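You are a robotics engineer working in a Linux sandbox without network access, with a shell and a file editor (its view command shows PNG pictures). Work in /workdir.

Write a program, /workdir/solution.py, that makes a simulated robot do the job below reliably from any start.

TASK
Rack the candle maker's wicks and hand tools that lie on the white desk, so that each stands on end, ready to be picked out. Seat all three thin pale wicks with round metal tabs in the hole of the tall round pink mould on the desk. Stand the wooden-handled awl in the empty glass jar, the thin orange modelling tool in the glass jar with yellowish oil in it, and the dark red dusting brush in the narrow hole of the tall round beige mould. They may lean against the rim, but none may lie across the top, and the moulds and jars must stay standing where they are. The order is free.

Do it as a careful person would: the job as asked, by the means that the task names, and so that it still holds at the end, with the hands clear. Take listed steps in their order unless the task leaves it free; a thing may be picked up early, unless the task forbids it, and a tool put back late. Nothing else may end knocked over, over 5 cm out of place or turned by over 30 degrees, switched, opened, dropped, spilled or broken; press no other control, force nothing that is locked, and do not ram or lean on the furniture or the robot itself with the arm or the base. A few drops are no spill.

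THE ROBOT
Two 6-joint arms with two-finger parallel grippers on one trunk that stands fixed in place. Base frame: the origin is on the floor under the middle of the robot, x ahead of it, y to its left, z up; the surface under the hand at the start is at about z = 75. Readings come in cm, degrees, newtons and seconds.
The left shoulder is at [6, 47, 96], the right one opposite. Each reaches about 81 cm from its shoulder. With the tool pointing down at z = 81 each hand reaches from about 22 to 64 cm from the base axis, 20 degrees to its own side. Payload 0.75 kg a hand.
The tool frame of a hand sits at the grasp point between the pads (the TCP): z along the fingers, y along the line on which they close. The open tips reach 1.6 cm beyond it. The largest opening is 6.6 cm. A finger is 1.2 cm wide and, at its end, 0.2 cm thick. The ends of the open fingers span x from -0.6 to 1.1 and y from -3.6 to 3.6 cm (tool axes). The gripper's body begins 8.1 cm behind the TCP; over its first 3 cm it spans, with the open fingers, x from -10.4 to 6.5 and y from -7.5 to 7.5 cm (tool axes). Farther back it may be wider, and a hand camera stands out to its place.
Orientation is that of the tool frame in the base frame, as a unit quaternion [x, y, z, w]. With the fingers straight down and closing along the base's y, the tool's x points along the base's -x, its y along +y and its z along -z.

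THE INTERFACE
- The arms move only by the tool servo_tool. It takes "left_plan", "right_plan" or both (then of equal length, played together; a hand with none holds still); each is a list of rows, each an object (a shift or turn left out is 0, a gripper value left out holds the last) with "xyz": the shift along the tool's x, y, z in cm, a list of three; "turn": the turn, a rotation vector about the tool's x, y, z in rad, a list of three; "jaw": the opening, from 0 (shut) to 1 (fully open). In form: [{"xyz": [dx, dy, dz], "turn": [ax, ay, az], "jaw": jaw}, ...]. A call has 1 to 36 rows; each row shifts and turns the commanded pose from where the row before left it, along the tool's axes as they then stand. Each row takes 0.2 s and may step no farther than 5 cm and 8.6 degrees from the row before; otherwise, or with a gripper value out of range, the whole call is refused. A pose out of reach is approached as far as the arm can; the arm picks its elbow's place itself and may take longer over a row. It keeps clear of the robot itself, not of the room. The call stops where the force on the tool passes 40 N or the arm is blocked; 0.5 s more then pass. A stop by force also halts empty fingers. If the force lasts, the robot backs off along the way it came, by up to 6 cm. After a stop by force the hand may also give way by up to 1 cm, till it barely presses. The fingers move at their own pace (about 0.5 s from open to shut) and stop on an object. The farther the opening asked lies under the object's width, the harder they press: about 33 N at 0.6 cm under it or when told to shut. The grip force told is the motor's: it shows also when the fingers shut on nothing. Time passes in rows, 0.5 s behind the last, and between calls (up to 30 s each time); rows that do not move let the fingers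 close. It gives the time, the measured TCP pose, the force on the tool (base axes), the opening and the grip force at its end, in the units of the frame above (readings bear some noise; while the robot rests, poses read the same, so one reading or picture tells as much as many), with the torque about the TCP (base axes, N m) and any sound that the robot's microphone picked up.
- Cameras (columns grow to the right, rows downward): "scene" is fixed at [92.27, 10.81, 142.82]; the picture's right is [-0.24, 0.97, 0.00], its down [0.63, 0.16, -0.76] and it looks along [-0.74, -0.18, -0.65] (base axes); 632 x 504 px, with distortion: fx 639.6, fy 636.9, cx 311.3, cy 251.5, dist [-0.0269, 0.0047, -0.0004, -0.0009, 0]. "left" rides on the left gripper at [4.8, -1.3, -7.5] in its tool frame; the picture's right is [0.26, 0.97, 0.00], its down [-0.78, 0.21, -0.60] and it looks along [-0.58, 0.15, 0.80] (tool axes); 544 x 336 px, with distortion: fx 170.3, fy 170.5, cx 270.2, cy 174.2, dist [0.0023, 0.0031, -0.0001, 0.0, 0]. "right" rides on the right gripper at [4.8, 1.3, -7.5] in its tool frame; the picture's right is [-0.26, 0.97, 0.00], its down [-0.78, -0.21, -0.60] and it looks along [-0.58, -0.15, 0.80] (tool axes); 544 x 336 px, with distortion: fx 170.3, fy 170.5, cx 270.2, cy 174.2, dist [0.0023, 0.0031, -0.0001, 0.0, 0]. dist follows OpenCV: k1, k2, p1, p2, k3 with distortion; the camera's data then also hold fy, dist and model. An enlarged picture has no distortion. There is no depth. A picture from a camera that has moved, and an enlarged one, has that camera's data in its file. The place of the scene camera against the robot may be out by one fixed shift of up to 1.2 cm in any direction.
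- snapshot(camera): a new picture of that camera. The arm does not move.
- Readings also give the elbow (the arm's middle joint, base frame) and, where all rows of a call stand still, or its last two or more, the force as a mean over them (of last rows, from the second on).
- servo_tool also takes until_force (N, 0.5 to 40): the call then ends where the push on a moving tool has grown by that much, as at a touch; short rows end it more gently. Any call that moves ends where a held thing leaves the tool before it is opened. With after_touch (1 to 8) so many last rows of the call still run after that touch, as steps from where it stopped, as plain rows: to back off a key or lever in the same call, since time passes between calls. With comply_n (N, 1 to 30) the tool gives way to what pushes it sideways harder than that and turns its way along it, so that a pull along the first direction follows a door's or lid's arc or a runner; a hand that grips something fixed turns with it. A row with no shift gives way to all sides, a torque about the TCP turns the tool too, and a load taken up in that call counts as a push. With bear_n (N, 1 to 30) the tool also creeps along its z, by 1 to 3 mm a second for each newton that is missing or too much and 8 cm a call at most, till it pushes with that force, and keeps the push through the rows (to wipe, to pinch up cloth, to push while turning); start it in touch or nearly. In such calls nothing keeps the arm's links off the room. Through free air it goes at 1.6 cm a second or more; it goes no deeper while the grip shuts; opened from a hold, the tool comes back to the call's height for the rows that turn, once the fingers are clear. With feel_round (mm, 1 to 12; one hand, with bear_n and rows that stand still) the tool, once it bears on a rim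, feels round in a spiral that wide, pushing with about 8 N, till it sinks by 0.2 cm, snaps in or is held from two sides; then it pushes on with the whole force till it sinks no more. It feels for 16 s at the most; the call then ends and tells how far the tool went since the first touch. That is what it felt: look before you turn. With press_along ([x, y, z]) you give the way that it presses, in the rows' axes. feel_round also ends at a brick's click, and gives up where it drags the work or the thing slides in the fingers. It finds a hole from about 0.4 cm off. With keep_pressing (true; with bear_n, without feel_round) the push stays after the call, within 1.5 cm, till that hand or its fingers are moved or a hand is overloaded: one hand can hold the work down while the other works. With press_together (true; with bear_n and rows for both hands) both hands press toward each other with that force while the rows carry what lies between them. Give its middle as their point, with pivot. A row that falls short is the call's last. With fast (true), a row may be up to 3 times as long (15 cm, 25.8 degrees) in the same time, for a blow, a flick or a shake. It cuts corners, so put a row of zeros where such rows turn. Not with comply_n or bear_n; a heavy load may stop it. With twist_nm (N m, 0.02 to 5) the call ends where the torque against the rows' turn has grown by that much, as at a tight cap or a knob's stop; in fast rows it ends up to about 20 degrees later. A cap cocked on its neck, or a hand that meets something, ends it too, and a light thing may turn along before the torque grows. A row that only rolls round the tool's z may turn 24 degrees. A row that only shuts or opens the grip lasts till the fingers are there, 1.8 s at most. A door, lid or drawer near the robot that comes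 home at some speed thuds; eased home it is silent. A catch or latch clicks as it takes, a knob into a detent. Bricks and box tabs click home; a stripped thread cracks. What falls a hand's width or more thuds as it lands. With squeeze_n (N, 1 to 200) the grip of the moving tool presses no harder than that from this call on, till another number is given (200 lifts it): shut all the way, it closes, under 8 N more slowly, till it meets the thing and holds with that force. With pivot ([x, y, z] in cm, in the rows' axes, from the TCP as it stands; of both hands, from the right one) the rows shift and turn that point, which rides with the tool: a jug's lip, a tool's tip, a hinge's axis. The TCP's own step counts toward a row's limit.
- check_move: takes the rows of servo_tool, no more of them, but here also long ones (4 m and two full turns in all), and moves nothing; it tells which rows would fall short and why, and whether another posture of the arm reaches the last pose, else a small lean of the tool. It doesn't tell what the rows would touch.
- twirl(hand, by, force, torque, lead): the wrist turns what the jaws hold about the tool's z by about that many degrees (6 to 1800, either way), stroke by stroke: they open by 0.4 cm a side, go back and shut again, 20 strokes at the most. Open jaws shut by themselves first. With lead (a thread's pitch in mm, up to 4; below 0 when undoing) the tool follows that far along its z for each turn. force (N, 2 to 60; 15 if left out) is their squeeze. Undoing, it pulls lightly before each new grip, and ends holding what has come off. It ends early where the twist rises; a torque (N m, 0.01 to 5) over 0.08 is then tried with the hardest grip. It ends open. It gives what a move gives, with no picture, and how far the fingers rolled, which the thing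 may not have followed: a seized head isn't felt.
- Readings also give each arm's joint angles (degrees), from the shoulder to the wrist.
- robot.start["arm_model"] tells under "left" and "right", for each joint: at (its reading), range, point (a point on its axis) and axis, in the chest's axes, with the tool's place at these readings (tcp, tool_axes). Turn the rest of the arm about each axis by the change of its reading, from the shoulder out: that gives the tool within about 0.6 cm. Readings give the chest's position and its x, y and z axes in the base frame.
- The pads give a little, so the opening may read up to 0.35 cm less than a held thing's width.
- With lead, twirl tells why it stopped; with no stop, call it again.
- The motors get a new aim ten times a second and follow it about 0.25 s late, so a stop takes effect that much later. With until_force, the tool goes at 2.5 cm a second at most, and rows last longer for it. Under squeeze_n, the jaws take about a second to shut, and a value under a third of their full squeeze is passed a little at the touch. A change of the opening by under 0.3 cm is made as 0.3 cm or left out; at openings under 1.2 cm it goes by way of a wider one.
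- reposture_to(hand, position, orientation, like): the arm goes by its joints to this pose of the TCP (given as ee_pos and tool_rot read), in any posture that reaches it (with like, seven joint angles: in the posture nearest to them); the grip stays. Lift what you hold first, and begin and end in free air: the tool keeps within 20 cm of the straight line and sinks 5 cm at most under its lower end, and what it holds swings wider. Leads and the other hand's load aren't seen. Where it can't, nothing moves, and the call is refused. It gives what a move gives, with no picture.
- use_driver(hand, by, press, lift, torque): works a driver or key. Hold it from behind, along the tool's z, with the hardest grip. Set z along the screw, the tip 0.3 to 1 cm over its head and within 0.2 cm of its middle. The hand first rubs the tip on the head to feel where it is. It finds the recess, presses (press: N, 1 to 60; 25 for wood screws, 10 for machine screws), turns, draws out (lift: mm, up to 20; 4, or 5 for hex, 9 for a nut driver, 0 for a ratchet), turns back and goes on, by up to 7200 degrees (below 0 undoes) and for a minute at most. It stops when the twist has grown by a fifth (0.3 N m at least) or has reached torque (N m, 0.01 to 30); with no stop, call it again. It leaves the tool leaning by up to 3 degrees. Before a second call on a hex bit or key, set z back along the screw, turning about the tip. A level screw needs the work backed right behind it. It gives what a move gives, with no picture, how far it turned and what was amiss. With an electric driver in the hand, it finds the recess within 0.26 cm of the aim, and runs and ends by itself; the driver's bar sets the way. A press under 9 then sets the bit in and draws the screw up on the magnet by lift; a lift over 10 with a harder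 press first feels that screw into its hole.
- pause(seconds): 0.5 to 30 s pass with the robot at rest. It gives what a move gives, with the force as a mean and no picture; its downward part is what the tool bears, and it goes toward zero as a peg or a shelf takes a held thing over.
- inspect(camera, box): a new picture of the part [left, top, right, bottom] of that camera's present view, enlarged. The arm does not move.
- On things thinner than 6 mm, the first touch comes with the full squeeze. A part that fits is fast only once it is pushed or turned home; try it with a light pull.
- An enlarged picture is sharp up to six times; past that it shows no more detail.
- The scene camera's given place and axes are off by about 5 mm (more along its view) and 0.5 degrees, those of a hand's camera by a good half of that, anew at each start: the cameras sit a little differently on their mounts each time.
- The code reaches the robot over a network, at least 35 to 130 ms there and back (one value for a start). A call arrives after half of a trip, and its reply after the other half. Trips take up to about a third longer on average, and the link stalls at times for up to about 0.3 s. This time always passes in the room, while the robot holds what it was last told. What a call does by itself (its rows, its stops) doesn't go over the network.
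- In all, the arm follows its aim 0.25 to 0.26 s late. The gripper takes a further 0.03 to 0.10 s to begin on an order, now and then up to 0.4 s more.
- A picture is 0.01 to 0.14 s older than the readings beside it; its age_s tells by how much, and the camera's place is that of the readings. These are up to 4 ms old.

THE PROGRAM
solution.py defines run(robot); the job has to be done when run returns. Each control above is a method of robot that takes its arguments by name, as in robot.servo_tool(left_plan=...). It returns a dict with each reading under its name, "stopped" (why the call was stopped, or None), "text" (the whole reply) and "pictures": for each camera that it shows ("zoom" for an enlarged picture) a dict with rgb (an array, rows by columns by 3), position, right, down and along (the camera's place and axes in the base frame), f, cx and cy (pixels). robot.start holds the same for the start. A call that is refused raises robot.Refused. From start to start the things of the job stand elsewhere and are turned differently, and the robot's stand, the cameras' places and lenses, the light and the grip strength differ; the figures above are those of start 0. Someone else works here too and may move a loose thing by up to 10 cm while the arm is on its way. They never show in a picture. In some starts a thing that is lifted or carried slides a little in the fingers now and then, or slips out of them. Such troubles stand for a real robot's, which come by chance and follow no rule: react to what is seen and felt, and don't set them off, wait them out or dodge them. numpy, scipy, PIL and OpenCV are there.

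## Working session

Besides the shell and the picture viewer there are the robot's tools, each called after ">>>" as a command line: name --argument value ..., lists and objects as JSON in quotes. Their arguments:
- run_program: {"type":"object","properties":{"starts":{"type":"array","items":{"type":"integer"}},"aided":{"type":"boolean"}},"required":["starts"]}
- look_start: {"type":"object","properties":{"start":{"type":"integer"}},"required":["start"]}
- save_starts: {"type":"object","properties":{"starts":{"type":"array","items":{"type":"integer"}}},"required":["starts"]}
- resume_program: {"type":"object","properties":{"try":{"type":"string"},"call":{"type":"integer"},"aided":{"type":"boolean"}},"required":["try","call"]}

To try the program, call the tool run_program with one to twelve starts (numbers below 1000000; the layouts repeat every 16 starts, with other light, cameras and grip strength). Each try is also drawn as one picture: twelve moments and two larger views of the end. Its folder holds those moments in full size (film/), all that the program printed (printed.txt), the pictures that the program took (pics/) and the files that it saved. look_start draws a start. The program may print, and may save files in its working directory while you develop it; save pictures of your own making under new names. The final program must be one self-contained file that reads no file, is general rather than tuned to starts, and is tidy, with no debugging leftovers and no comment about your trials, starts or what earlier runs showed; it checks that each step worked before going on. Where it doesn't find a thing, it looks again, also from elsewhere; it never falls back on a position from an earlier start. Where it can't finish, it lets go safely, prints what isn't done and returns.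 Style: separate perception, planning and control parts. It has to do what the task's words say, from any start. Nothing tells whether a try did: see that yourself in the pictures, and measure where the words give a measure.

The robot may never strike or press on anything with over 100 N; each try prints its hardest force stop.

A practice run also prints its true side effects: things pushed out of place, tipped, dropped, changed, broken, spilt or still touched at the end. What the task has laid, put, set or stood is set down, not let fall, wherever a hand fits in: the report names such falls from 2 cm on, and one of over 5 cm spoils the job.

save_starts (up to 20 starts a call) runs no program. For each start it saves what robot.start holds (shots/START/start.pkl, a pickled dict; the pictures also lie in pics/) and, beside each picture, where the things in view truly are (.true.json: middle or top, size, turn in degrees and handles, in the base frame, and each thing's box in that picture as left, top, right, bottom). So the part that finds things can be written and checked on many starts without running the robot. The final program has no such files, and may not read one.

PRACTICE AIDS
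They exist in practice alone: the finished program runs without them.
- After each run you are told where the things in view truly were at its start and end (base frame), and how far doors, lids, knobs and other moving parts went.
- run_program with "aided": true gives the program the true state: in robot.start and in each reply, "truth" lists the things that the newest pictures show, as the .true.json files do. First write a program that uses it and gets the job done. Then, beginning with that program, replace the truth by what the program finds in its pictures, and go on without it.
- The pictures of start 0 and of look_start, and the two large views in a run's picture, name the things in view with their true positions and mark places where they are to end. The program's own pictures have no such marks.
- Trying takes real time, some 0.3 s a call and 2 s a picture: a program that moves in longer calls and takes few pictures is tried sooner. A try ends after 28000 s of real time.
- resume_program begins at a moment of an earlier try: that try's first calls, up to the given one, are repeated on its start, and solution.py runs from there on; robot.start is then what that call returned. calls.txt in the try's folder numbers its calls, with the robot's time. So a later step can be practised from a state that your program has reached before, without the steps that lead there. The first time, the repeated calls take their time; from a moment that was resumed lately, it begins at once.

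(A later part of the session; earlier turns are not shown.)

View /workdir/runs/047_start410/probe.png

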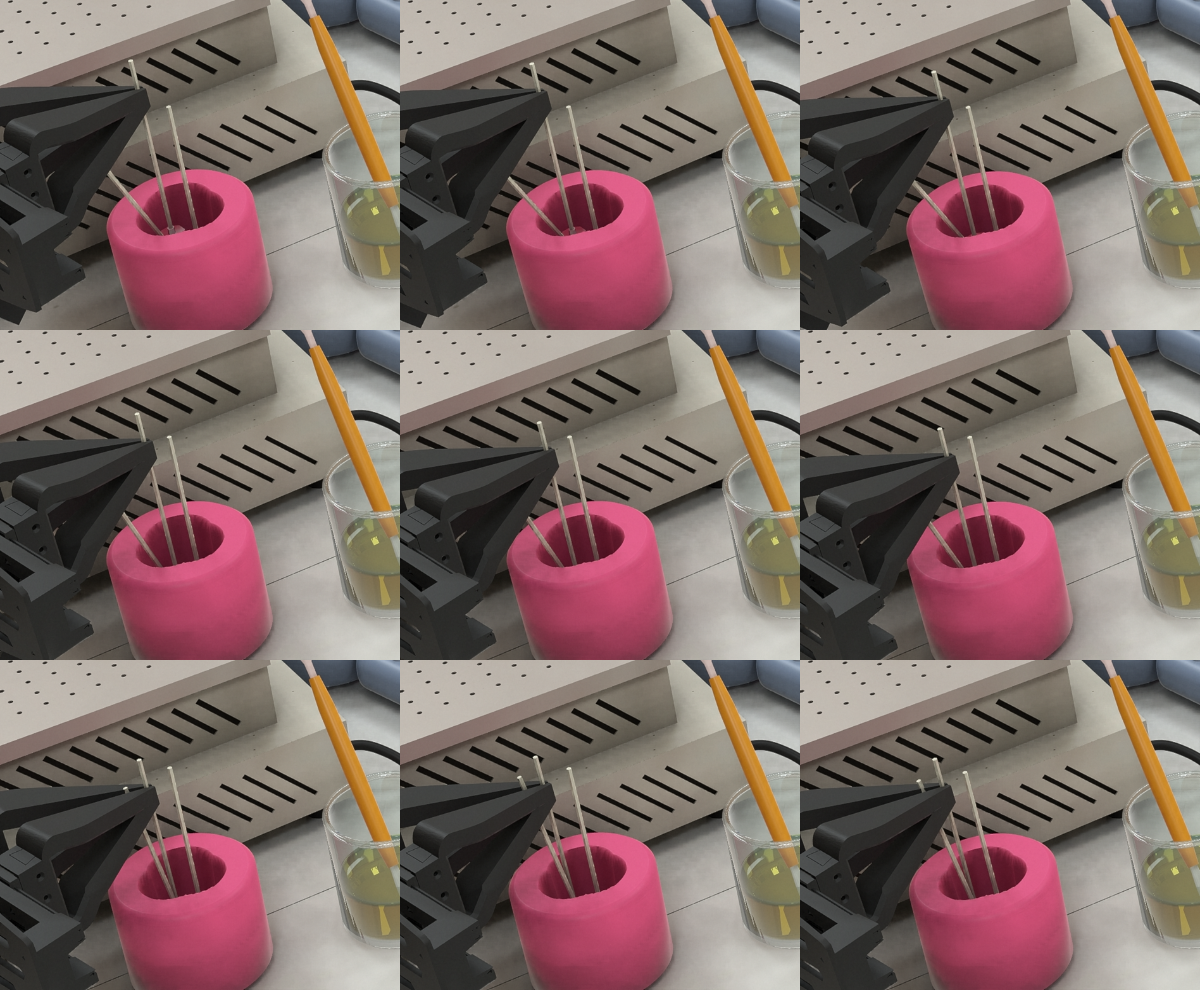

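```bash
cd /workdir; ls; cat dev/build.sh; wc -l src/*; cat src/1_head.py src/3_planning.py
```

```text
dev
pics
runs
shots
solution.py
src
src_bak1
src_bak2
src_bak3
src_bak4
src_bak5
start0
tmp
cd /workdir
python - <<'P'
parts=[open('src/'+f).read().strip('\n') for f in ('1_head.py','2_perception.py','3_planning.py','4_control.py','5_job.py')]
open('solution.py','w').write('\n\n\n'.join(parts)+'\n')
P
[ "$1" = final ] || cat dev/debug.py >> solution.py
python -c "exec(open('solution.py').read())"
  247 src/1_head.py
  578 src/2_perception.py
  357 src/3_planning.py
  157 src/4_control.py
  380 src/5_job.py
 1719 total
"""Racks a candle maker's wicks and hand tools: each is stood on end in its mould or jar.

Every loose thing is treated as a rod. One hand pinches it off the desk under the eye of its own
camera and turns it upright; the scene camera and the other hand's camera then measure where its
foot is against the mouth of its holder, and it is lowered to the holder's floor and let go.

Parts: things and geometry, perception, planning, control, and the job that ties them together.
Lengths are in cm and in the base frame, angles in radians unless they say otherwise.
"""
import contextlib
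import copy
import itertools
from dataclasses import dataclass, field, replace
from typing import NamedTuple

import cv2
import numpy as np
from scipy.spatial.transform import Rotation

# ======================================================================================
# Things and geometry
# ======================================================================================

DEG = np.pi / 180
EX, EY, UP = np.eye(3)
DESK_Z = 75.0
WORK_X, WORK_Y = (19.0, 66.0), (-56.0, 50.0)      # the part of the desk that the hands reach
HANDS = ("left", "right")


@dataclass(frozen=True)
class HolderKind:
    """A round mould or jar. Heights count from the desk."""
    name: str
    radius: float
    height: float
    hole: float             # radius
    floor: float            # to which a rod is lowered
    colour: tuple           # redness and yellowness against the white desk; of a jar, its content's
    glass: bool = False


@dataclass(frozen=True)
class RodKind:
    """A long thing. Distances count from its foot, the end that goes into the holder."""
    name: str
    count: int
    holder: HolderKind
    profile: tuple          # (distance, radius) from foot to head
    colour: tuple
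    body: tuple             # the stretch that has that colour
    rest: tuple             # height of foot and head over the desk where it lies
    grips: tuple            # where it may be held, the best first
    opening: float          # of the jaws as they go round it
    release: float          # the same as they let go
    slant: float            # liked best between the fingers and the square to the rod, degrees
    lean: float             # with which it is set down, degrees
    seat: float             # of its foot from the holder's middle, the way that it leans
    play: float             # the doubt about its foot's place that the hole leaves room for
    tab: float = 0.0        # radius of the disc at its foot
    reversible: bool = False

    @property
    def length(self):
        return self.profile[-1][0]

    @property
    def thickness(self):
        return 2 * self.radius(self.grips[0])

    def radius(self, distance):
        return np.interp(distance, *zip(*self.profile))


PINK_MOULD = HolderKind("pink mould", radius=3.4, height=6.0, hole=2.0, floor=2.1, colour=(0.88, -0.37))
BEIGE_MOULD = HolderKind("beige mould", radius=3.5, height=6.0, hole=1.5, floor=3.4, colour=(0.04, 0.1))
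EMPTY_JAR = HolderKind("empty jar", radius=3.1, height=6.8, hole=2.85, floor=0.7, colour=(), glass=True)
OIL_JAR = replace(EMPTY_JAR, name="jar with oil", colour=(0.1, 0.36))
HOLDER_KINDS = (PINK_MOULD, BEIGE_MOULD, OIL_JAR, EMPTY_JAR)

WICK = RodKind(
    "wick", 3, PINK_MOULD, profile=((0, 0.1), (10, 0.1)),
    colour=(0.04, 0.13), body=(0.4, 10), rest=(0.58, 0.08), grips=(7.8, 7.0),
    opening=1.5, release=0.8, slant=5, lean=0, seat=0.65, play=0.27, tab=0.58)
MODELLING_TOOL = RodKind(
    "modelling tool", 1, OIL_JAR,
    profile=((0, 0.05), (1.2, 0.35), (2.6, 0.17), (3.3, 0.17), (3.35, 0.28), (5, 0.45),
             (12.2, 0.45), (13.85, 0.28), (13.9, 0.17), (14.6, 0.17), (16, 0.35), (17.2, 0.05)),
    colour=(0.37, 0.88), body=(3.35, 13.85), rest=(0.45, 0.45), grips=(10.2, 9.4, 11.0),
    opening=2.4, release=2.4, slant=20, lean=27, seat=-1.6, play=0.7, reversible=True)
AWL = RodKind(
    "awl", 1, EMPTY_JAR,
    profile=((0, 0.03), (5.1, 0.12), (5.15, 0.35), (5.95, 0.37), (6, 0.45), (9, 0.72), (13, 0.8),
             (13.8, 0.45)),
    colour=(0.27, 0.49), body=(6, 13.8), rest=(0.65, 0.8), grips=(10.6, 11.6, 9.6),
    opening=3.2, release=3.2, slant=20, lean=27, seat=-1.6, play=0.8)
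BRUSH = RodKind(
    "brush", 1, BEIGE_MOULD,
    profile=((0, 0.27), (8, 0.53), (11.5, 0.48), (13.6, 0.55), (14.8, 0.68), (16.2, 0.2)),
    colour=(0.56, -0.05), body=(0, 11.5), rest=(0.45, 0.68), grips=(8.6, 9.8, 7.4, 11),
    opening=2.6, release=2.6, slant=20, lean=15, seat=-0.2, play=0.35)
ROD_KINDS = (WICK, MODELLING_TOOL, AWL, BRUSH)


def unit(v):
    return v / np.maximum(np.linalg.norm(v, axis=-1, keepdims=True), 1e-9)


def level(v):
    """The horizontal part of a vector."""
    return v * [1.0, 1.0, 0.0]


def heading(azimuth, elevation=0.0):
    azimuth, elevation = np.broadcast_arrays(azimuth, elevation)
    flat = np.cos(elevation)
    return np.stack([flat * np.cos(azimuth), flat * np.sin(azimuth), np.sin(elevation)], -1)


def turn(axis, angle):
    """Rotation matrices about unit axes."""
    return Rotation.from_rotvec(np.asarray(angle)[..., None] * axis).as_matrix()


def turn_between(a, b):
    """The least rotation that takes the unit vector a to b."""
    normal = np.cross(a, b)
    return turn(unit(normal), np.arctan2(np.linalg.norm(normal, axis=-1), np.sum(a * b, -1)))


def segment_distance(points, a, b):
    share = np.clip(np.sum((points - a) * (b - a), -1) / np.sum((b - a) ** 2, -1), 0, 1)
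    return np.linalg.norm(points - a - share[..., None] * (b - a), axis=-1)


def combinations(*choices):
    """One array for each list of choices; together they run through all combinations."""
    return np.array(np.meshgrid(*choices, indexing="ij"), float).reshape(len(choices), -1)


class Pose(NamedTuple):
    """Place and axes of a hand's tool frame; it may also hold a whole batch of them."""
    pos: np.ndarray
    rot: np.ndarray

    def shifted(self, by):
        return Pose(self.pos + by, self.rot)

    def pick(self, index):
        return Pose(self.pos[index], self.rot[index])


@dataclass(eq=False)
class Rod:
    """A long thing in space; it may also hold a whole batch of places for it."""
    kind: RodKind
    foot: np.ndarray
    axis: np.ndarray
    score: float = 0.0

    def at(self, distance):
        if np.ndim(distance):
            return self.foot[..., None, :] + distance[:, None] * self.axis[..., None, :]
        return self.foot + distance * self.axis

    @property
    def head(self):
        return self.at(self.kind.length)

    @property
    def middle(self):
        """Of its body."""
        return self.at(np.mean(self.kind.body))

    def shifted(self, by):
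        return replace(self, foot=self.foot + by)

    def reversed(self):
        return replace(self, foot=self.head, axis=-self.axis)

    def in_tool(self, pose):
        return Rod(self.kind, (self.foot - pose.pos) @ pose.rot, self.axis @ pose.rot)

    def in_base(self, pose):
        return Rod(self.kind, pose.pos + pose.rot @ self.foot, pose.rot @ self.axis)


def lying_rod(kind, middle, direction):
    """The rod as it rests on the desk, with its head that way from the middle of its body."""
    along = unit(level(direction))
    foot = level(middle) - np.mean(kind.body) * along + (DESK_Z + kind.rest[0]) * UP
    return Rod(kind, foot, unit(kind.length * along + (kind.rest[1] - kind.rest[0]) * UP))


@dataclass(eq=False)
class Holder:
    """A mould or jar in its place. Its score is 0 while it is only remembered, not seen."""
    kind: HolderKind
    mouth: np.ndarray
    score: float = 0.0
    axis: np.ndarray = field(default_factory=UP.copy)

    def at(self, height):
        return self.mouth + np.multiply.outer(np.subtract(height, self.kind.height), UP)

    def shifted(self, by):
        return replace(self, mouth=self.mouth + by)


@dataclass
class Desk:
    """What is known of the things. Racked rods are kept relative to their holder's mouth."""
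    holders: dict = field(default_factory=dict)
    lying: list = field(default_factory=list)
    racked: list = field(default_factory=list)
    blanks: list = field(default_factory=list)      # places where a close look found no rod

    def standing(self):
        return [rod.shifted(self.holders[rod.kind.holder].mouth) for rod in self.racked
                if rod.kind.holder in self.holders]

    def mates(self, kind):
        return [rod for rod in self.racked if rod.kind is kind]

    def missing(self, kind):
        return kind.count - len(self.mates(kind))

    def wanted(self):
        """The kinds of rods that aren't all racked yet."""
        return list(filter(self.missing, ROD_KINDS))

    def shift(self, by):
        for holder in self.holders.values():
            holder.mouth = holder.mouth + by
        for rod in self.lying:
            rod.foot = rod.foot + by


class Setback(Exception):
    """A step did not work out; the job takes a new look at the desk and tries again."""


class Surprise(Setback):
    """A thing is not where it was seen, which is no fault of the way the arm came to it."""



# ======================================================================================
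# Planning
# ======================================================================================

FINGERS_DOWN = np.diag([-1.0, 1.0, -1.0])
FULL_OPENING = 6.6
FINGERTIP = np.array([0.25, 0.0, 1.6])            # middle of the fingers' ends, tool axes
STAND_FRONT, STAND_TOP = 17.6, 83.3               # the board that carries the arms
TURRET, TURRET_RADIUS = (6.0, 47.0, 100.0), 11.0  # top of the left arm's base; the right one is opposite
CLUTTER_FRONT, CLUTTER_TOP = 60.0, 86.0           # the back of the desk, where other things stand
HOVER = 7.5                                       # over a grasp, for the first close look
LIFT = 11.0                                       # over a grasp, before the rod is turned
GATE, ENTRY = 2.8, 0.8                            # of a rod's foot over the mouth, for a rough and a fine aim
SAG = 1.5                                         # of a rising arm under its commanded way
BACK_OFF = 6.0                                    # from a rod that was let go


class Kinematics:
    """Closed-form kinematics of one arm, with the measures from the robot's own arm model.

    The joints are waist, shoulder, elbow, forearm roll, wrist pitch and wrist roll, with their
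    signs turned so that both arms share the formulas."""

    MOVING = [0, 1, 3, 4, 5, 6]
    TOOL = np.array([[0.0, 0, 1], [0, 1, 0], [-1, 0, 0]])

    def __init__(self, start, hand):
        model = start["arm_model"][hand]
        point, axis = np.array(model["point"]), np.array(model["axis"])
        upper, fore, tool = point[3] - point[1], point[5] - point[3], model["tcp"] - point[5]
        self.hand = hand
        self.snags = []         # postures in which a step went wrong; plans shun them
        self.shoulder = point[1] + start["chest position"]
        self.upper, self.fore, self.tool = (np.linalg.norm(v) for v in (upper, fore, tool))
        self.crook = np.arccos(upper[2] / self.upper) * np.sign(upper @ fore - upper[2] * fore[2])
        self.crook -= model["at"][1] * DEG
        self.signs = np.sign([axis[0] @ UP, 1, 1, axis[4] @ fore, 1, axis[6] @ tool])
        self.low, self.high = np.array(model["range"])[self.MOVING].T * DEG
        pose, camera = read_pose(start, hand), start["pictures"][hand]
        self.camera = (camera["position"] - pose.pos) @ pose.rot
        self.gaze = unit(camera["along"] - 0.33 * np.asarray(camera["down"])) @ pose.rot     # past the fingers

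    def from_reading(self, degrees):
        return np.array(degrees)[self.MOVING] * DEG * self.signs

    def to_reading(self, joints):
        return np.insert(joints * self.signs / DEG, 2, 0.0).tolist()

    def elbow(self, joints):
        return self.shoulder + self.upper * heading(joints[..., 0], np.pi / 2 - self.crook - joints[..., 1])

    def forward(self, joints):
        waist, shoulder, elbow, roll, pitch, twist = joints.T
        fore = turn(UP, waist) @ turn(EY, shoulder + elbow - np.pi / 2)
        hand = fore @ turn(EX, roll) @ turn(EY, pitch) @ turn(EX, twist)
        return Pose(self.elbow(joints) + self.fore * fore[..., 0] + self.tool * hand[..., 0], hand @ self.TOOL)

    def inverse(self, pose, bend):
        """Joints for poses, with the wrist pitched to the side that bend (+1 or -1) gives."""
        x, y, z = (pose.pos - self.tool * pose.rot[..., 2] - self.shoulder).T
        waist, out = np.arctan2(y, x), np.hypot(x, y)
        span = np.hypot(out, z)
        cosine = (self.upper ** 2 + span ** 2 - self.fore ** 2) / (2 * self.upper * span)
        upper = np.arctan2(out, z) - np.arccos(np.clip(cosine, -1, 1))
        fore = np.arctan2(self.upper * np.cos(upper) - z, out - self.upper * np.sin(upper))
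        wrist = np.swapaxes(turn(UP, waist) @ turn(EY, fore), -1, -2) @ pose.rot @ self.TOOL.T
        return np.stack([waist, upper - self.crook, fore + np.pi / 2 - upper + self.crook,
                         np.arctan2(bend * wrist[..., 1, 0], -bend * wrist[..., 2, 0]),
                         bend * np.arccos(np.clip(wrist[..., 0, 0], -1, 1)),
                         np.arctan2(bend * wrist[..., 0, 1], bend * wrist[..., 0, 2])], -1)

    def slack(self, joints):
        """Degrees left to the nearest joint limit, to a stretched arm or to a straight wrist."""
        to_limit = np.minimum(joints - self.low, self.high - joints).min(-1)
        to_stretch = joints[..., 2] - self.crook - 20 * DEG
        to_straight = np.abs(joints[..., 4]) - 6 * DEG
        return np.minimum.reduce([to_limit, to_stretch, to_straight]) / DEG

    def hull(self, opening):
        """Points that outline the hand, in tool axes."""
        def box(*spans):
            grid = combinations(*(np.linspace(a, b, int(np.ceil((b - a) / 2.6)) + 1) for a, b in spans))
            return grid.T[np.any([(g == a) | (g == b) for g, (a, b) in zip(grid, spans)], 0)]

        parts = [box((-1.7, 3.0), (-7.5, 7.5), (-9.7, -7.6)),
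                 box((-3.2, 2.0), (-2.5, 2.5), (-22.0, -9.7)),
                 box((-10.4, -5.3), (-2.5, 2.5), (-13.5, -9.3)),
                 box(*((c - 1.2, c + 1.2) for c in self.camera + [0.4, 0, 0]))]
        for z in (1.6, 0.9, 0.2, -0.6, -1.6, -3.0, -4.5, -6.5):
            back, front, thick = (np.interp(z, (-6.5, -4.5, 1.6), sizes)
                                  for sizes in ((-1.9, -2.2, -0.2), (2.3, 2.8, 0.7), (2.4, 2.3, 0.2)))
            outer = opening / 2 + thick
            parts.append(combinations((back, (back + front) / 2, front), (-outer, 0, outer), (z,)).T)
        return np.vstack(parts)

    def body(self, pose, joints, opening):
        """Balls (middles, radii) round hand and forearm; they grow with what the readings may be off."""
        hull = self.hull(opening)
        hand = pose.pos[..., None, :] + hull @ np.swapaxes(pose.rot, -1, -2)
        wrist = (pose.pos - self.tool * pose.rot[..., 2])[..., None, :]
        share = np.linspace(0.1, 1, 8)[:, None]
        forearm = wrist + share * (self.elbow(joints)[..., None, :] - wrist)
        doubt = np.minimum(0.3 + 0.06 * np.linalg.norm(hull, axis=1), 1.2)
        return np.concatenate([hand, forearm], -2), np.r_[doubt, np.full(len(share), 4.0)]


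def clearance(balls, desk, skip=None, touching=False, clutter_front=CLUTTER_FRONT):
    """Least distance of the balls from the robot's stand, the desk and all on it but the rod skip.

    With touching, the fingers (the smallest balls) may come down to the desk."""
    points, radii = balls
    x, y, z = np.moveaxis(points, -1, 0)

    def corner(a, b):
        return np.hypot(np.maximum(a, 0), np.maximum(b, 0)) + np.minimum(np.maximum(a, b), 0)

    gaps = [np.where(touching & (radii < 0.6), np.inf, z - DESK_Z),
            corner(x - STAND_FRONT, z - STAND_TOP), corner(clutter_front - x, z - CLUTTER_TOP) + 0.5,
            corner(np.hypot(x - TURRET[0], np.abs(y) - TURRET[1]) - TURRET_RADIUS, z - TURRET[2])]
    for holder in desk.holders.values():
        aside = np.linalg.norm(points[..., :2] - holder.mouth[:2], axis=-1)
        gaps.append(corner(aside - holder.kind.radius, z - holder.mouth[2]))
    for rod in desk.lying + desk.standing():
        if rod is not skip:
            gaps.append(segment_distance(points, rod.foot, rod.head) - rod.kind.thickness / 2)
    return (np.minimum.reduce(gaps) - radii).min(-1)


def shortfall(value, wanted, scale):
    """A cost that is 0 from the wanted value up and 1 at scale under it."""
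    return (np.maximum(wanted - value, 0) / scale) ** 2


def stations_cost(kin, stations, bend, openings, desk, **allowances):
    """Cost of going straight through batches of poses, infinite where the arm can't, and the joints
    at the first of them."""
    joints = np.array([kin.inverse(pose, bend) for pose in stations])
    slack = kin.slack(joints).min(0)
    swing = np.abs(np.diff(joints, axis=0)).max((0, 2), initial=0.0)
    able = (slack > 4) & (swing < 70 * DEG)
    room = np.full(len(slack), -np.inf)
    if able.any():
        room[able] = np.min([clearance(kin.body(pose.pick(able), q[able], opening), desk, **allowances)
                             for pose, q, opening in zip(stations, joints, openings)], 0)
    cost = shortfall(slack, 18, 10) + shortfall(room, 0.8, 0.5) + shortfall(room, 2.5, 3) + 0.5 * swing ** 2
    for snag in kin.snags:
        cost += 3 * np.exp(-np.sum((joints[0] - snag) ** 2, -1) / 0.5)
    return np.where(room > -0.3, cost, np.inf), joints[0]


def sight_gap(balls, eye, target):
    """How far the balls stay from the line of sight."""
    return (segment_distance(balls[0], target, eye) - balls[1]).min(-1)


def hidden_share(balls, eye, mouth):
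    """How much of a holder's mouth and of the space over it the balls hide from the eye."""
    spots = mouth + np.r_[2.8 * heading(np.arange(0, 360, 72) * DEG), np.outer((0, 1.5, 3.5), UP)]
    return np.mean([ramp(sight_gap(balls, eye, spot), 1.6, 0.3) for spot in spots], 0)


class Grasp(NamedTuple):
    cost: float
    hand: str
    rod: Rod
    style: np.ndarray       # grip distance, side of the hand toward the foot, slant, roll
    pose: Pose
    joints: np.ndarray      # hovering over it


class Seating(NamedTuple):
    cost: float
    axis: np.ndarray        # of the rod
    joints: np.ndarray      # at the gate
    gate: np.ndarray        # three places of the rod's foot, from the holder's mouth
    entry: np.ndarray
    seat: np.ndarray
    away: np.ndarray        # the hand's way out


def grasp_pose(rod, style):
    """The pose with the open fingers round the lying rod and down on the desk."""
    grip, side, slant, roll = style
    along = unit(level(rod.axis))
    square = np.c_[-along, np.cross(UP, along), -UP] @ turn(UP, (1 - side) * np.pi / 2)
    rot = turn(along, roll * DEG) @ turn(np.cross(UP, along), slant * DEG) @ square
    tip_height = 0.45 * np.abs(rot[..., 2, 0]) + (rod.kind.opening / 2 + 0.2) * np.abs(rot[..., 2, 1])
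    point = rod.at(grip)
    beyond = (DESK_Z + tip_height - point[..., 2]) / rot[..., 2, 2]
    return Pose(point + beyond[..., None] * rot[..., 2] - rot @ FINGERTIP, rot)


def hover_offset(rod, style):
    """From a grasp to over the middle of the rod, where the hand's camera takes in both its ends."""
    return HOVER * UP + level(rod.middle - rod.at(style[0]))


def grasp_options(kin, rod, original, desk):
    """The ways for one hand to take the rod, the cheapest first."""
    kind = rod.kind
    slants = (-10, 0, 5, 10, 20) if kind.tab else (-10, 0, 10, 18, 25, 32)
    styles = combinations(kind.grips, (1, -1), slants, (0, -5, 5, -10, 10, -16, 16))
    poses = grasp_pose(rod, styles)
    stations = [poses.shifted(by) for by in (*np.linspace(hover_offset(rod, styles), 2.5 * UP, 3), 0, LIFT * UP)]
    openings = [FULL_OPENING] + [kind.opening] * 4
    cost, joints = stations_cost(kin, stations, 1, openings, desk, skip=original, touching=True)
    grip, _, slant, roll = styles
    meeting = (kind.opening / 2 + 0.2) * np.sin((np.abs(roll) + 4) * DEG)       # height at which the tips shut
    cost += 0.25 * np.abs(grip - kind.grips[0]) + ((slant - kind.slant) / 20) ** 2 + (roll / 15) ** 2
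    cost += 4 * (meeting / (rod.at(grip)[:, 2] - DESK_Z)) ** 4
    return [Grasp(cost[i], kin.hand, rod, styles[:, i], poses.pick(i), joints[i])
            for i in np.argsort(cost) if np.isfinite(cost[i])]


def plan_seating(kin, held, desk, eye, step=15):
    """The best way to stand the held rod (in tool axes) in its holder, in sight of the eye."""
    kind, holder = held.kind, desk.holders[held.kind.holder]
    spin, way, bend = combinations(np.arange(0, 360, step) * DEG, np.arange(0, 360, 2 * step) * DEG, (1, -1))
    axis = heading(way, (90 - kind.lean) * DEG)
    rot = turn_between(UP, axis) @ turn(UP, spin) @ turn_between(held.axis, UP)
    seat = kind.seat * heading(way) + (holder.kind.floor - holder.kind.height) * UP
    mates = desk.mates(kind)
    back = unit(-level(rot[..., 2]))
    entry = max(kind.seat, 0) * heading(way) + ENTRY * UP
    gate = level(entry) + GATE * UP + (2.0 if mates else 0.0) * unit(heading(way) + 0.5 * back)
    away = unit(back + 0.35 * UP)
    seated = Pose(holder.mouth + seat - rot @ held.foot, rot)
    above = seated.shifted(entry - seat)
    stations = [seated.shifted(gate - seat), above, seated, seated.shifted(BACK_OFF * away)]
    cost, joints = stations_cost(kin, stations, bend, [kind.release] * 4, desk,
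                                 clutter_front=max(CLUTTER_FRONT, holder.mouth[0] + holder.kind.radius + 1))
    able = np.isfinite(cost)
    if not able.any():
        return None
    cost[able] += 5 * hidden_share(kin.body(above.pick(able), joints[able], 0.0), eye, holder.mouth)
    if kind.count > 1:      # they go round the hole, so that the last place is left on the hand's side
        sides = [unit(level(mate.foot)) for mate in mates] + [back] * (len(mates) < kind.count - 1)
        cost += sum(2 * (np.sum(heading(way) * side, -1) - np.cos(2 * np.pi / kind.count)) ** 2 for side in sides)
        to_helper = unit(level(kin.shoulder * [1, -1, 1] - holder.mouth))       # whose camera has to see past the hand
        cost += 2 * ramp(back @ to_helper, 0.7, 0.9)
    else:
        cost += 0.3 * (1 - heading(way) @ EX) + shortfall(np.arccos(axis @ unit(eye - holder.mouth)) / DEG, 42, 15)
    track = np.r_[np.linspace(gate, entry, 5), np.linspace(entry, seat, 5)]
    for mate in mates:
        cost += shortfall(segment_distance(track, mate.foot, mate.head), kind.tab + 0.5, 0.25).mean(0)
    best = np.argmin(cost)
    return Seating(cost[best], axis[best], joints[best], gate[best], entry[best], seat[best], away[best])


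def plan_grasp(kins, rod, desk, eye):
    """The grasp that serves best both to take the rod and to stand it in its holder."""
    best = None
    for kin, way in itertools.product(kins, [rod, rod.reversed()] if rod.kind.reversible else [rod]):
        tried = set()
        for grasp in grasp_options(kin, way, rod, desk):
            hold = tuple(grasp.style[1:3])
            if hold in tried or (best and grasp.cost >= best.cost):
                continue
            tried.add(hold)
            seating = plan_seating(kin, way.in_tool(grasp.pose), desk, eye, step=30)
            if seating:
                cost = grasp.cost + seating.cost + 0.1 * np.abs(seating.joints - grasp.joints).sum()
                if not best or cost < best.cost:
                    best = grasp._replace(cost=cost)
    return best


def plan_viewpoint(kin, target, desk, other, eyes, axis=UP, steepness=36):
    """Joints from which the hand's camera sees the target and the space over it past the other
    arm's balls, from another side of the axis than the eyes that already look, and out of their way."""
    toward = np.arctan2(*(kin.shoulder - target)[1::-1])
    azimuth, elevation, distance, roll, bend = combinations(
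        toward + np.arange(-90, 91, 15) * DEG, (steepness + np.array([-9, 0, 9, 20])) * DEG, (27, 33, 40),
        np.array([0, 180]) * DEG, (1, -1))
    outward = heading(azimuth, elevation)
    rot = (turn(outward, roll) @ turn(UP, azimuth + np.pi) @ turn(EY, elevation) @ kin.TOOL
           @ turn_between(kin.gaze, UP))
    camera = target + 2.5 * UP + distance[:, None] * outward
    poses = Pose(camera - rot @ kin.camera, rot)
    cost, joints = stations_cost(kin, [poses], bend, [FULL_OPENING], desk)
    cost += 0.03 * distance + ((elevation - steepness * DEG) / (25 * DEG)) ** 2 + 0.1 * np.abs(joints[:, 3:]).sum(1)
    for eye in eyes:
        cost += 6 * (outward @ unit(eye - target)) ** 4
        cost += 2 * (unit(np.cross(axis, outward)) @ unit(np.cross(axis, eye - target))) ** 4
    for i in np.flatnonzero(np.isfinite(cost)):
        balls = kin.body(poses.pick(i), joints[i], FULL_OPENING)
        apart = balls_apart(balls, other)
        cost[i] += shortfall(apart, 8, 2) + shortfall(clearance(balls, desk), 4, 2) if apart > 3 else np.inf
        cost[i] += 8 * hidden_share((other[0], other[1] + 0.8), camera[i], target)
        cost[i] += sum(8 * hidden_share(balls, eye, target) for eye in eyes[:1])
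        for rod in desk.standing():
            if np.linalg.norm(level(rod.foot - target)) > 4:
                stem = rod.at(np.linspace(0, rod.kind.length, 12))
                cost[i] += shortfall(sight_gap((stem, 0.5), camera[i], target), 3, 2.5)
    return joints[np.argmin(cost)] if np.isfinite(cost).any() else None


def plan_rest(kin, eye):
    """Joints with which the arm hides the least of the desk from the eye and is out of the other's way."""
    side = np.sign(kin.shoulder[1])
    pos = combinations((8, 16, 24, 32, 40), side * np.array([24, 32, 42, 52, 60]), (102, 110)).T
    poses = Pose(pos, np.tile(FINGERS_DOWN, (len(pos), 1, 1)))
    cost, joints = stations_cost(kin, [poses], 1, [FULL_OPENING], Desk())
    cost += shortfall(np.linalg.norm(level(pos - kin.shoulder), axis=1), 22, 1)
    cost += 0.02 * np.linalg.norm(pos - [24, side * 32, 102], axis=1)
    spots = combinations(np.arange(22, 60, 4), np.arange(-46, 42, 4), (DESK_Z + 2,)).T[:, None]
    for i in np.flatnonzero(cost < 10):
        cost[i] += 0.2 * np.sum(sight_gap(kin.body(poses.pick(i), joints[i], FULL_OPENING), eye, spots) < 1.5)
    return joints[np.argmin(cost)]


def balls_apart(a, b):
    gaps = np.linalg.norm(a[0][..., ::2, None, :] - b[0][::2], axis=-1)
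    return (gaps - a[1][::2, None] - b[1][::2]).min()


def ways_between(kin, start, goal):
    """Ways between two postures as joints, the plainest first. The wrist turns evenly while the tool
    goes straight over the desk or in an arch; on the last way, all joints turn evenly."""
    ends = kin.forward(np.array([start, goal])).pos
    for rise, pull in ((0, 0), (4, 0), (8, 0), (13, 0), (8, 8), (19, 0), (13, 14)):
        steps = max(np.abs(goal - start).max() / (5 * DEG), (np.linalg.norm(ends[1] - ends[0]) + 3 * rise) / 2.5)
        share = np.linspace(0, 1, int(steps) + 3)[:, None]
        bulge = rise * UP + pull * unit(level(kin.shoulder - ends.mean(0)))
        done = share * share * (3 - 2 * share) if rise else share
        track = ends[0] + done * (ends[1] - ends[0]) + np.sin(np.pi * share) * bulge
        joints = start + done * (goal - start)
        for _ in range(8):
            pos = kin.forward(joints).pos
            slope = np.stack([(kin.forward(joints + 1e-4 * e).pos - pos) / 1e-4 for e in np.eye(6)[:3]], -1)
            across = np.swapaxes(slope, 1, 2)
            change = np.linalg.solve(across @ slope + 20 * np.eye(3), across @ (track - pos)[..., None])
            joints[:, :3] += np.clip(change[..., 0], -0.2, 0.2)
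            joints[:, 2] = np.clip(joints[:, 2], kin.crook + 20 * DEG, kin.high[2] - 5 * DEG)
        yield joints
    yield np.linspace(start, goal, 40)


def plan_transit(kin, start, goal, opening, desk, other, held=None):
    """Joints along a way between two postures that is free of things and of the other arm's balls, or None."""
    best, best_spare = None, -3.0       # with less than that, something would be touched
    for joints in ways_between(kin, start, goal):
        poses = kin.forward(joints)
        points, radii = kin.body(poses, joints, opening)
        if held:
            stem = held.at(np.linspace(0, held.kind.length, 8))
            points = np.concatenate([points, poses.pos[:, None] + stem @ np.swapaxes(poses.rot, 1, 2)], 1)
            radii = np.r_[radii, np.full(len(stem), 1.0)]
        room = clearance((points - SAG * UP, radii), desk)
        widening = np.linspace(0, 15, len(room))        # at its ends, a way has no more room than they have
        wanted = np.minimum(2.5, np.minimum(room[0] + widening, room[-1] + widening[::-1]) - 0.3)
        spare = min((room - wanted).min(), balls_apart((points[::2], radii), other) - 4.5)
        if spare >= 0:
            return joints
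        if spare > best_spare:
            best, best_spare = joints, spare
    return best
```

```bash
cd /workdir; cat src/4_control.py
```

```text
# ======================================================================================
# Control
# ======================================================================================

MAX_ROWS = 36


def read_pose(reply, hand):
    return Pose(np.array(reply[f"{hand}_ee_pos"], float), Rotation.from_quat(reply[f"{hand}_tool_rot"]).as_matrix())


def turn_vector(a, b):
    """The rotation vector from the axes a to b, in the axes a."""
    return Rotation.from_matrix(np.swapaxes(a, -1, -2) @ b).as_rotvec()


class Arm:
    """Moves one arm. Rows build on the commanded pose, which the soft joints trail, so that pose
    is kept beside the measured one."""

    def __init__(self, robot, hand):
        self.robot, self.hand = robot, hand
        self.kin = Kinematics(robot.start, hand)
        self.reply = robot.start
        self.command = self.pose

    @property
    def pose(self):
        return read_pose(self.reply, self.hand)

    @property
    def joints(self):
        return self.kin.from_reading(self.reply[f"{self.hand}_joint angles"])

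    @property
    def gap(self):
        return self.reply[f"{self.hand}_finger_gap"]

    @property
    def holding(self):
        """Whether something keeps the shut jaws apart."""
        return self.gap > 0.03

    @property
    def push(self):
        return self.reply[f"{self.hand}_ft_force"][2]

    @property
    def eye(self):
        return self.pose.pos + self.pose.rot @ self.kin.camera

    def body(self):
        return self.kin.body(self.pose, self.joints, self.gap)

    def _ask(self, control, **arguments):
        try:
            return control(**arguments)
        except self.robot.Refused as refusal:
            raise Setback(str(refusal)) from refusal

    def _call(self, control, **arguments):
        self.reply = self._ask(control, **arguments)
        if self.reply["stopped"]:
            self.command = self.pose
            raise Setback(self.reply["stopped"])

    def _plan(self, poses):
        rows = [{"xyz": ((b.pos - a.pos) @ a.rot).tolist(), "turn": turn_vector(a.rot, b.rot).tolist()}
                for a, b in zip([self.command] + poses, poses)]
        return {f"{self.hand}_plan": rows}

    def follow(self, poses):
        """Commands the poses one after the other, a row each."""
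        for first in range(0, len(poses), MAX_ROWS):
            part = poses[first:first + MAX_ROWS]
            self._call(self.robot.servo_tool, **self._plan(part))
            self.command, pose = part[-1], self.pose
            if (any("out of reach" in key for key in self.reply) or np.linalg.norm(pose.pos - self.command.pos) > 5.5
                    or np.linalg.norm(turn_vector(pose.rot, self.command.rot)) > 12 * DEG):
                self.command = pose
                with contextlib.suppress(Setback):      # gives the motors an aim that is known exactly
                    self.reposture(self.joints)
                raise Setback(f"the {self.hand} arm fell short of its aim")

    def shift(self, by, rot=None, step=2.0):
        """Moves the commanded pose along a straight line, and turns it to rot."""
        start = self.command
        twist = turn_vector(start.rot, start.rot if rot is None else rot)
        rows = int(max(np.linalg.norm(by) / step, np.linalg.norm(twist) / (6 * DEG))) + 1
        self.follow([Pose(start.pos + share * by, start.rot @ turn(twist, share))
                     for share in np.arange(1, rows + 1) / rows])

    def move(self, pose, step=2.0):
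        self.shift(pose.pos - self.command.pos, pose.rot, step)

    def settle(self, target, point=np.zeros(3), within=0.12, tries=3):
        """Brings a point of the tool to the target by its readings, making up for friction and sag."""
        for _ in range(tries):
            error = target - self.pose.pos - self.pose.rot @ point
            if np.linalg.norm(error * [1, 1, 0.5]) < within:
                return
            self.shift(error, step=1.0)

    def travel(self, joints):
        """Follows a way given in joint angles, in rows of a gentle pace."""
        poses = self.kin.forward(joints)
        effort = np.max([np.linalg.norm(np.diff(poses.pos, axis=0), axis=1) / 3.5,
                         np.linalg.norm(turn_vector(poses.rot[:-1], poses.rot[1:]), axis=1) / (7.5 * DEG),
                         np.abs(np.diff(joints, axis=0)).max(1) / (9 * DEG)], 0)
        spent = np.r_[0, np.cumsum(effort + 1e-6)]
        marks = np.linspace(0, spent[-1], int(spent[-1]) + 2)[1:]
        poses = self.kin.forward(np.array([np.interp(marks, spent, column) for column in joints.T]).T)
        poses = [poses.pick(i) for i in range(len(marks))]
        outline = poses[::-(len(poses) // MAX_ROWS + 1)][::-1]
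        if f"{self.hand} hand would fall short" in self._ask(self.robot.check_move, **self._plan(outline)):
            raise Setback(f"the {self.hand} arm can't go that way")
        self.follow(poses)
        if np.abs(self.joints - joints[-1]).max() > 45 * DEG:
            self.reposture(joints[-1])

    def reposture(self, joints):
        pose = self.kin.forward(joints)
        self._call(self.robot.reposture_to, hand=self.hand, position=pose.pos.tolist(),
                   orientation=Rotation.from_matrix(pose.rot).as_quat().tolist(), like=self.kin.to_reading(joints))
        self.command = pose

    def commanded_joints(self):
        return min((self.kin.inverse(self.command, bend) for bend in (1, -1)),
                   key=lambda joints: np.abs(joints - self.joints).sum())

    def set_jaws(self, opening, wait=0):
        self._call(self.robot.servo_tool, **{f"{self.hand}_plan": [{"jaw": opening / FULL_OPENING}] + [{}] * wait})

    def feel_down(self, target, beyond, point=np.zeros(3), step=0.25):
        """Lowers a point of the tool in steps over the target, at most so far beyond it. Tells
        whether it met something on the way; the hand then rests on that without pressing."""
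        def place():
            return self.pose.pos + self.pose.rot @ point

        def lead():
            return self.command.pos - self.pose.pos

        stalls, free_lead = 0, lead()
        while place()[2] > target[2] - beyond + step / 2:
            before, push = place(), self.push
            self.shift(0.5 * level(target - before) - step * UP)
            headway = (before[2] - place()[2]) / step
            stalls = stalls + 1 if headway < 0.25 else 0
            pressing = self.push > (10 if stalls > 1 else max(push + 6, 12) if headway < 0.7 else 22)
            if pressing or lead()[2] < min(free_lead[2], 0) - 1.6:
                self.shift(free_lead - lead() + 0.15 * UP)
                return True
            if headway > 0.8:
                free_lead = lead()
        return False
```

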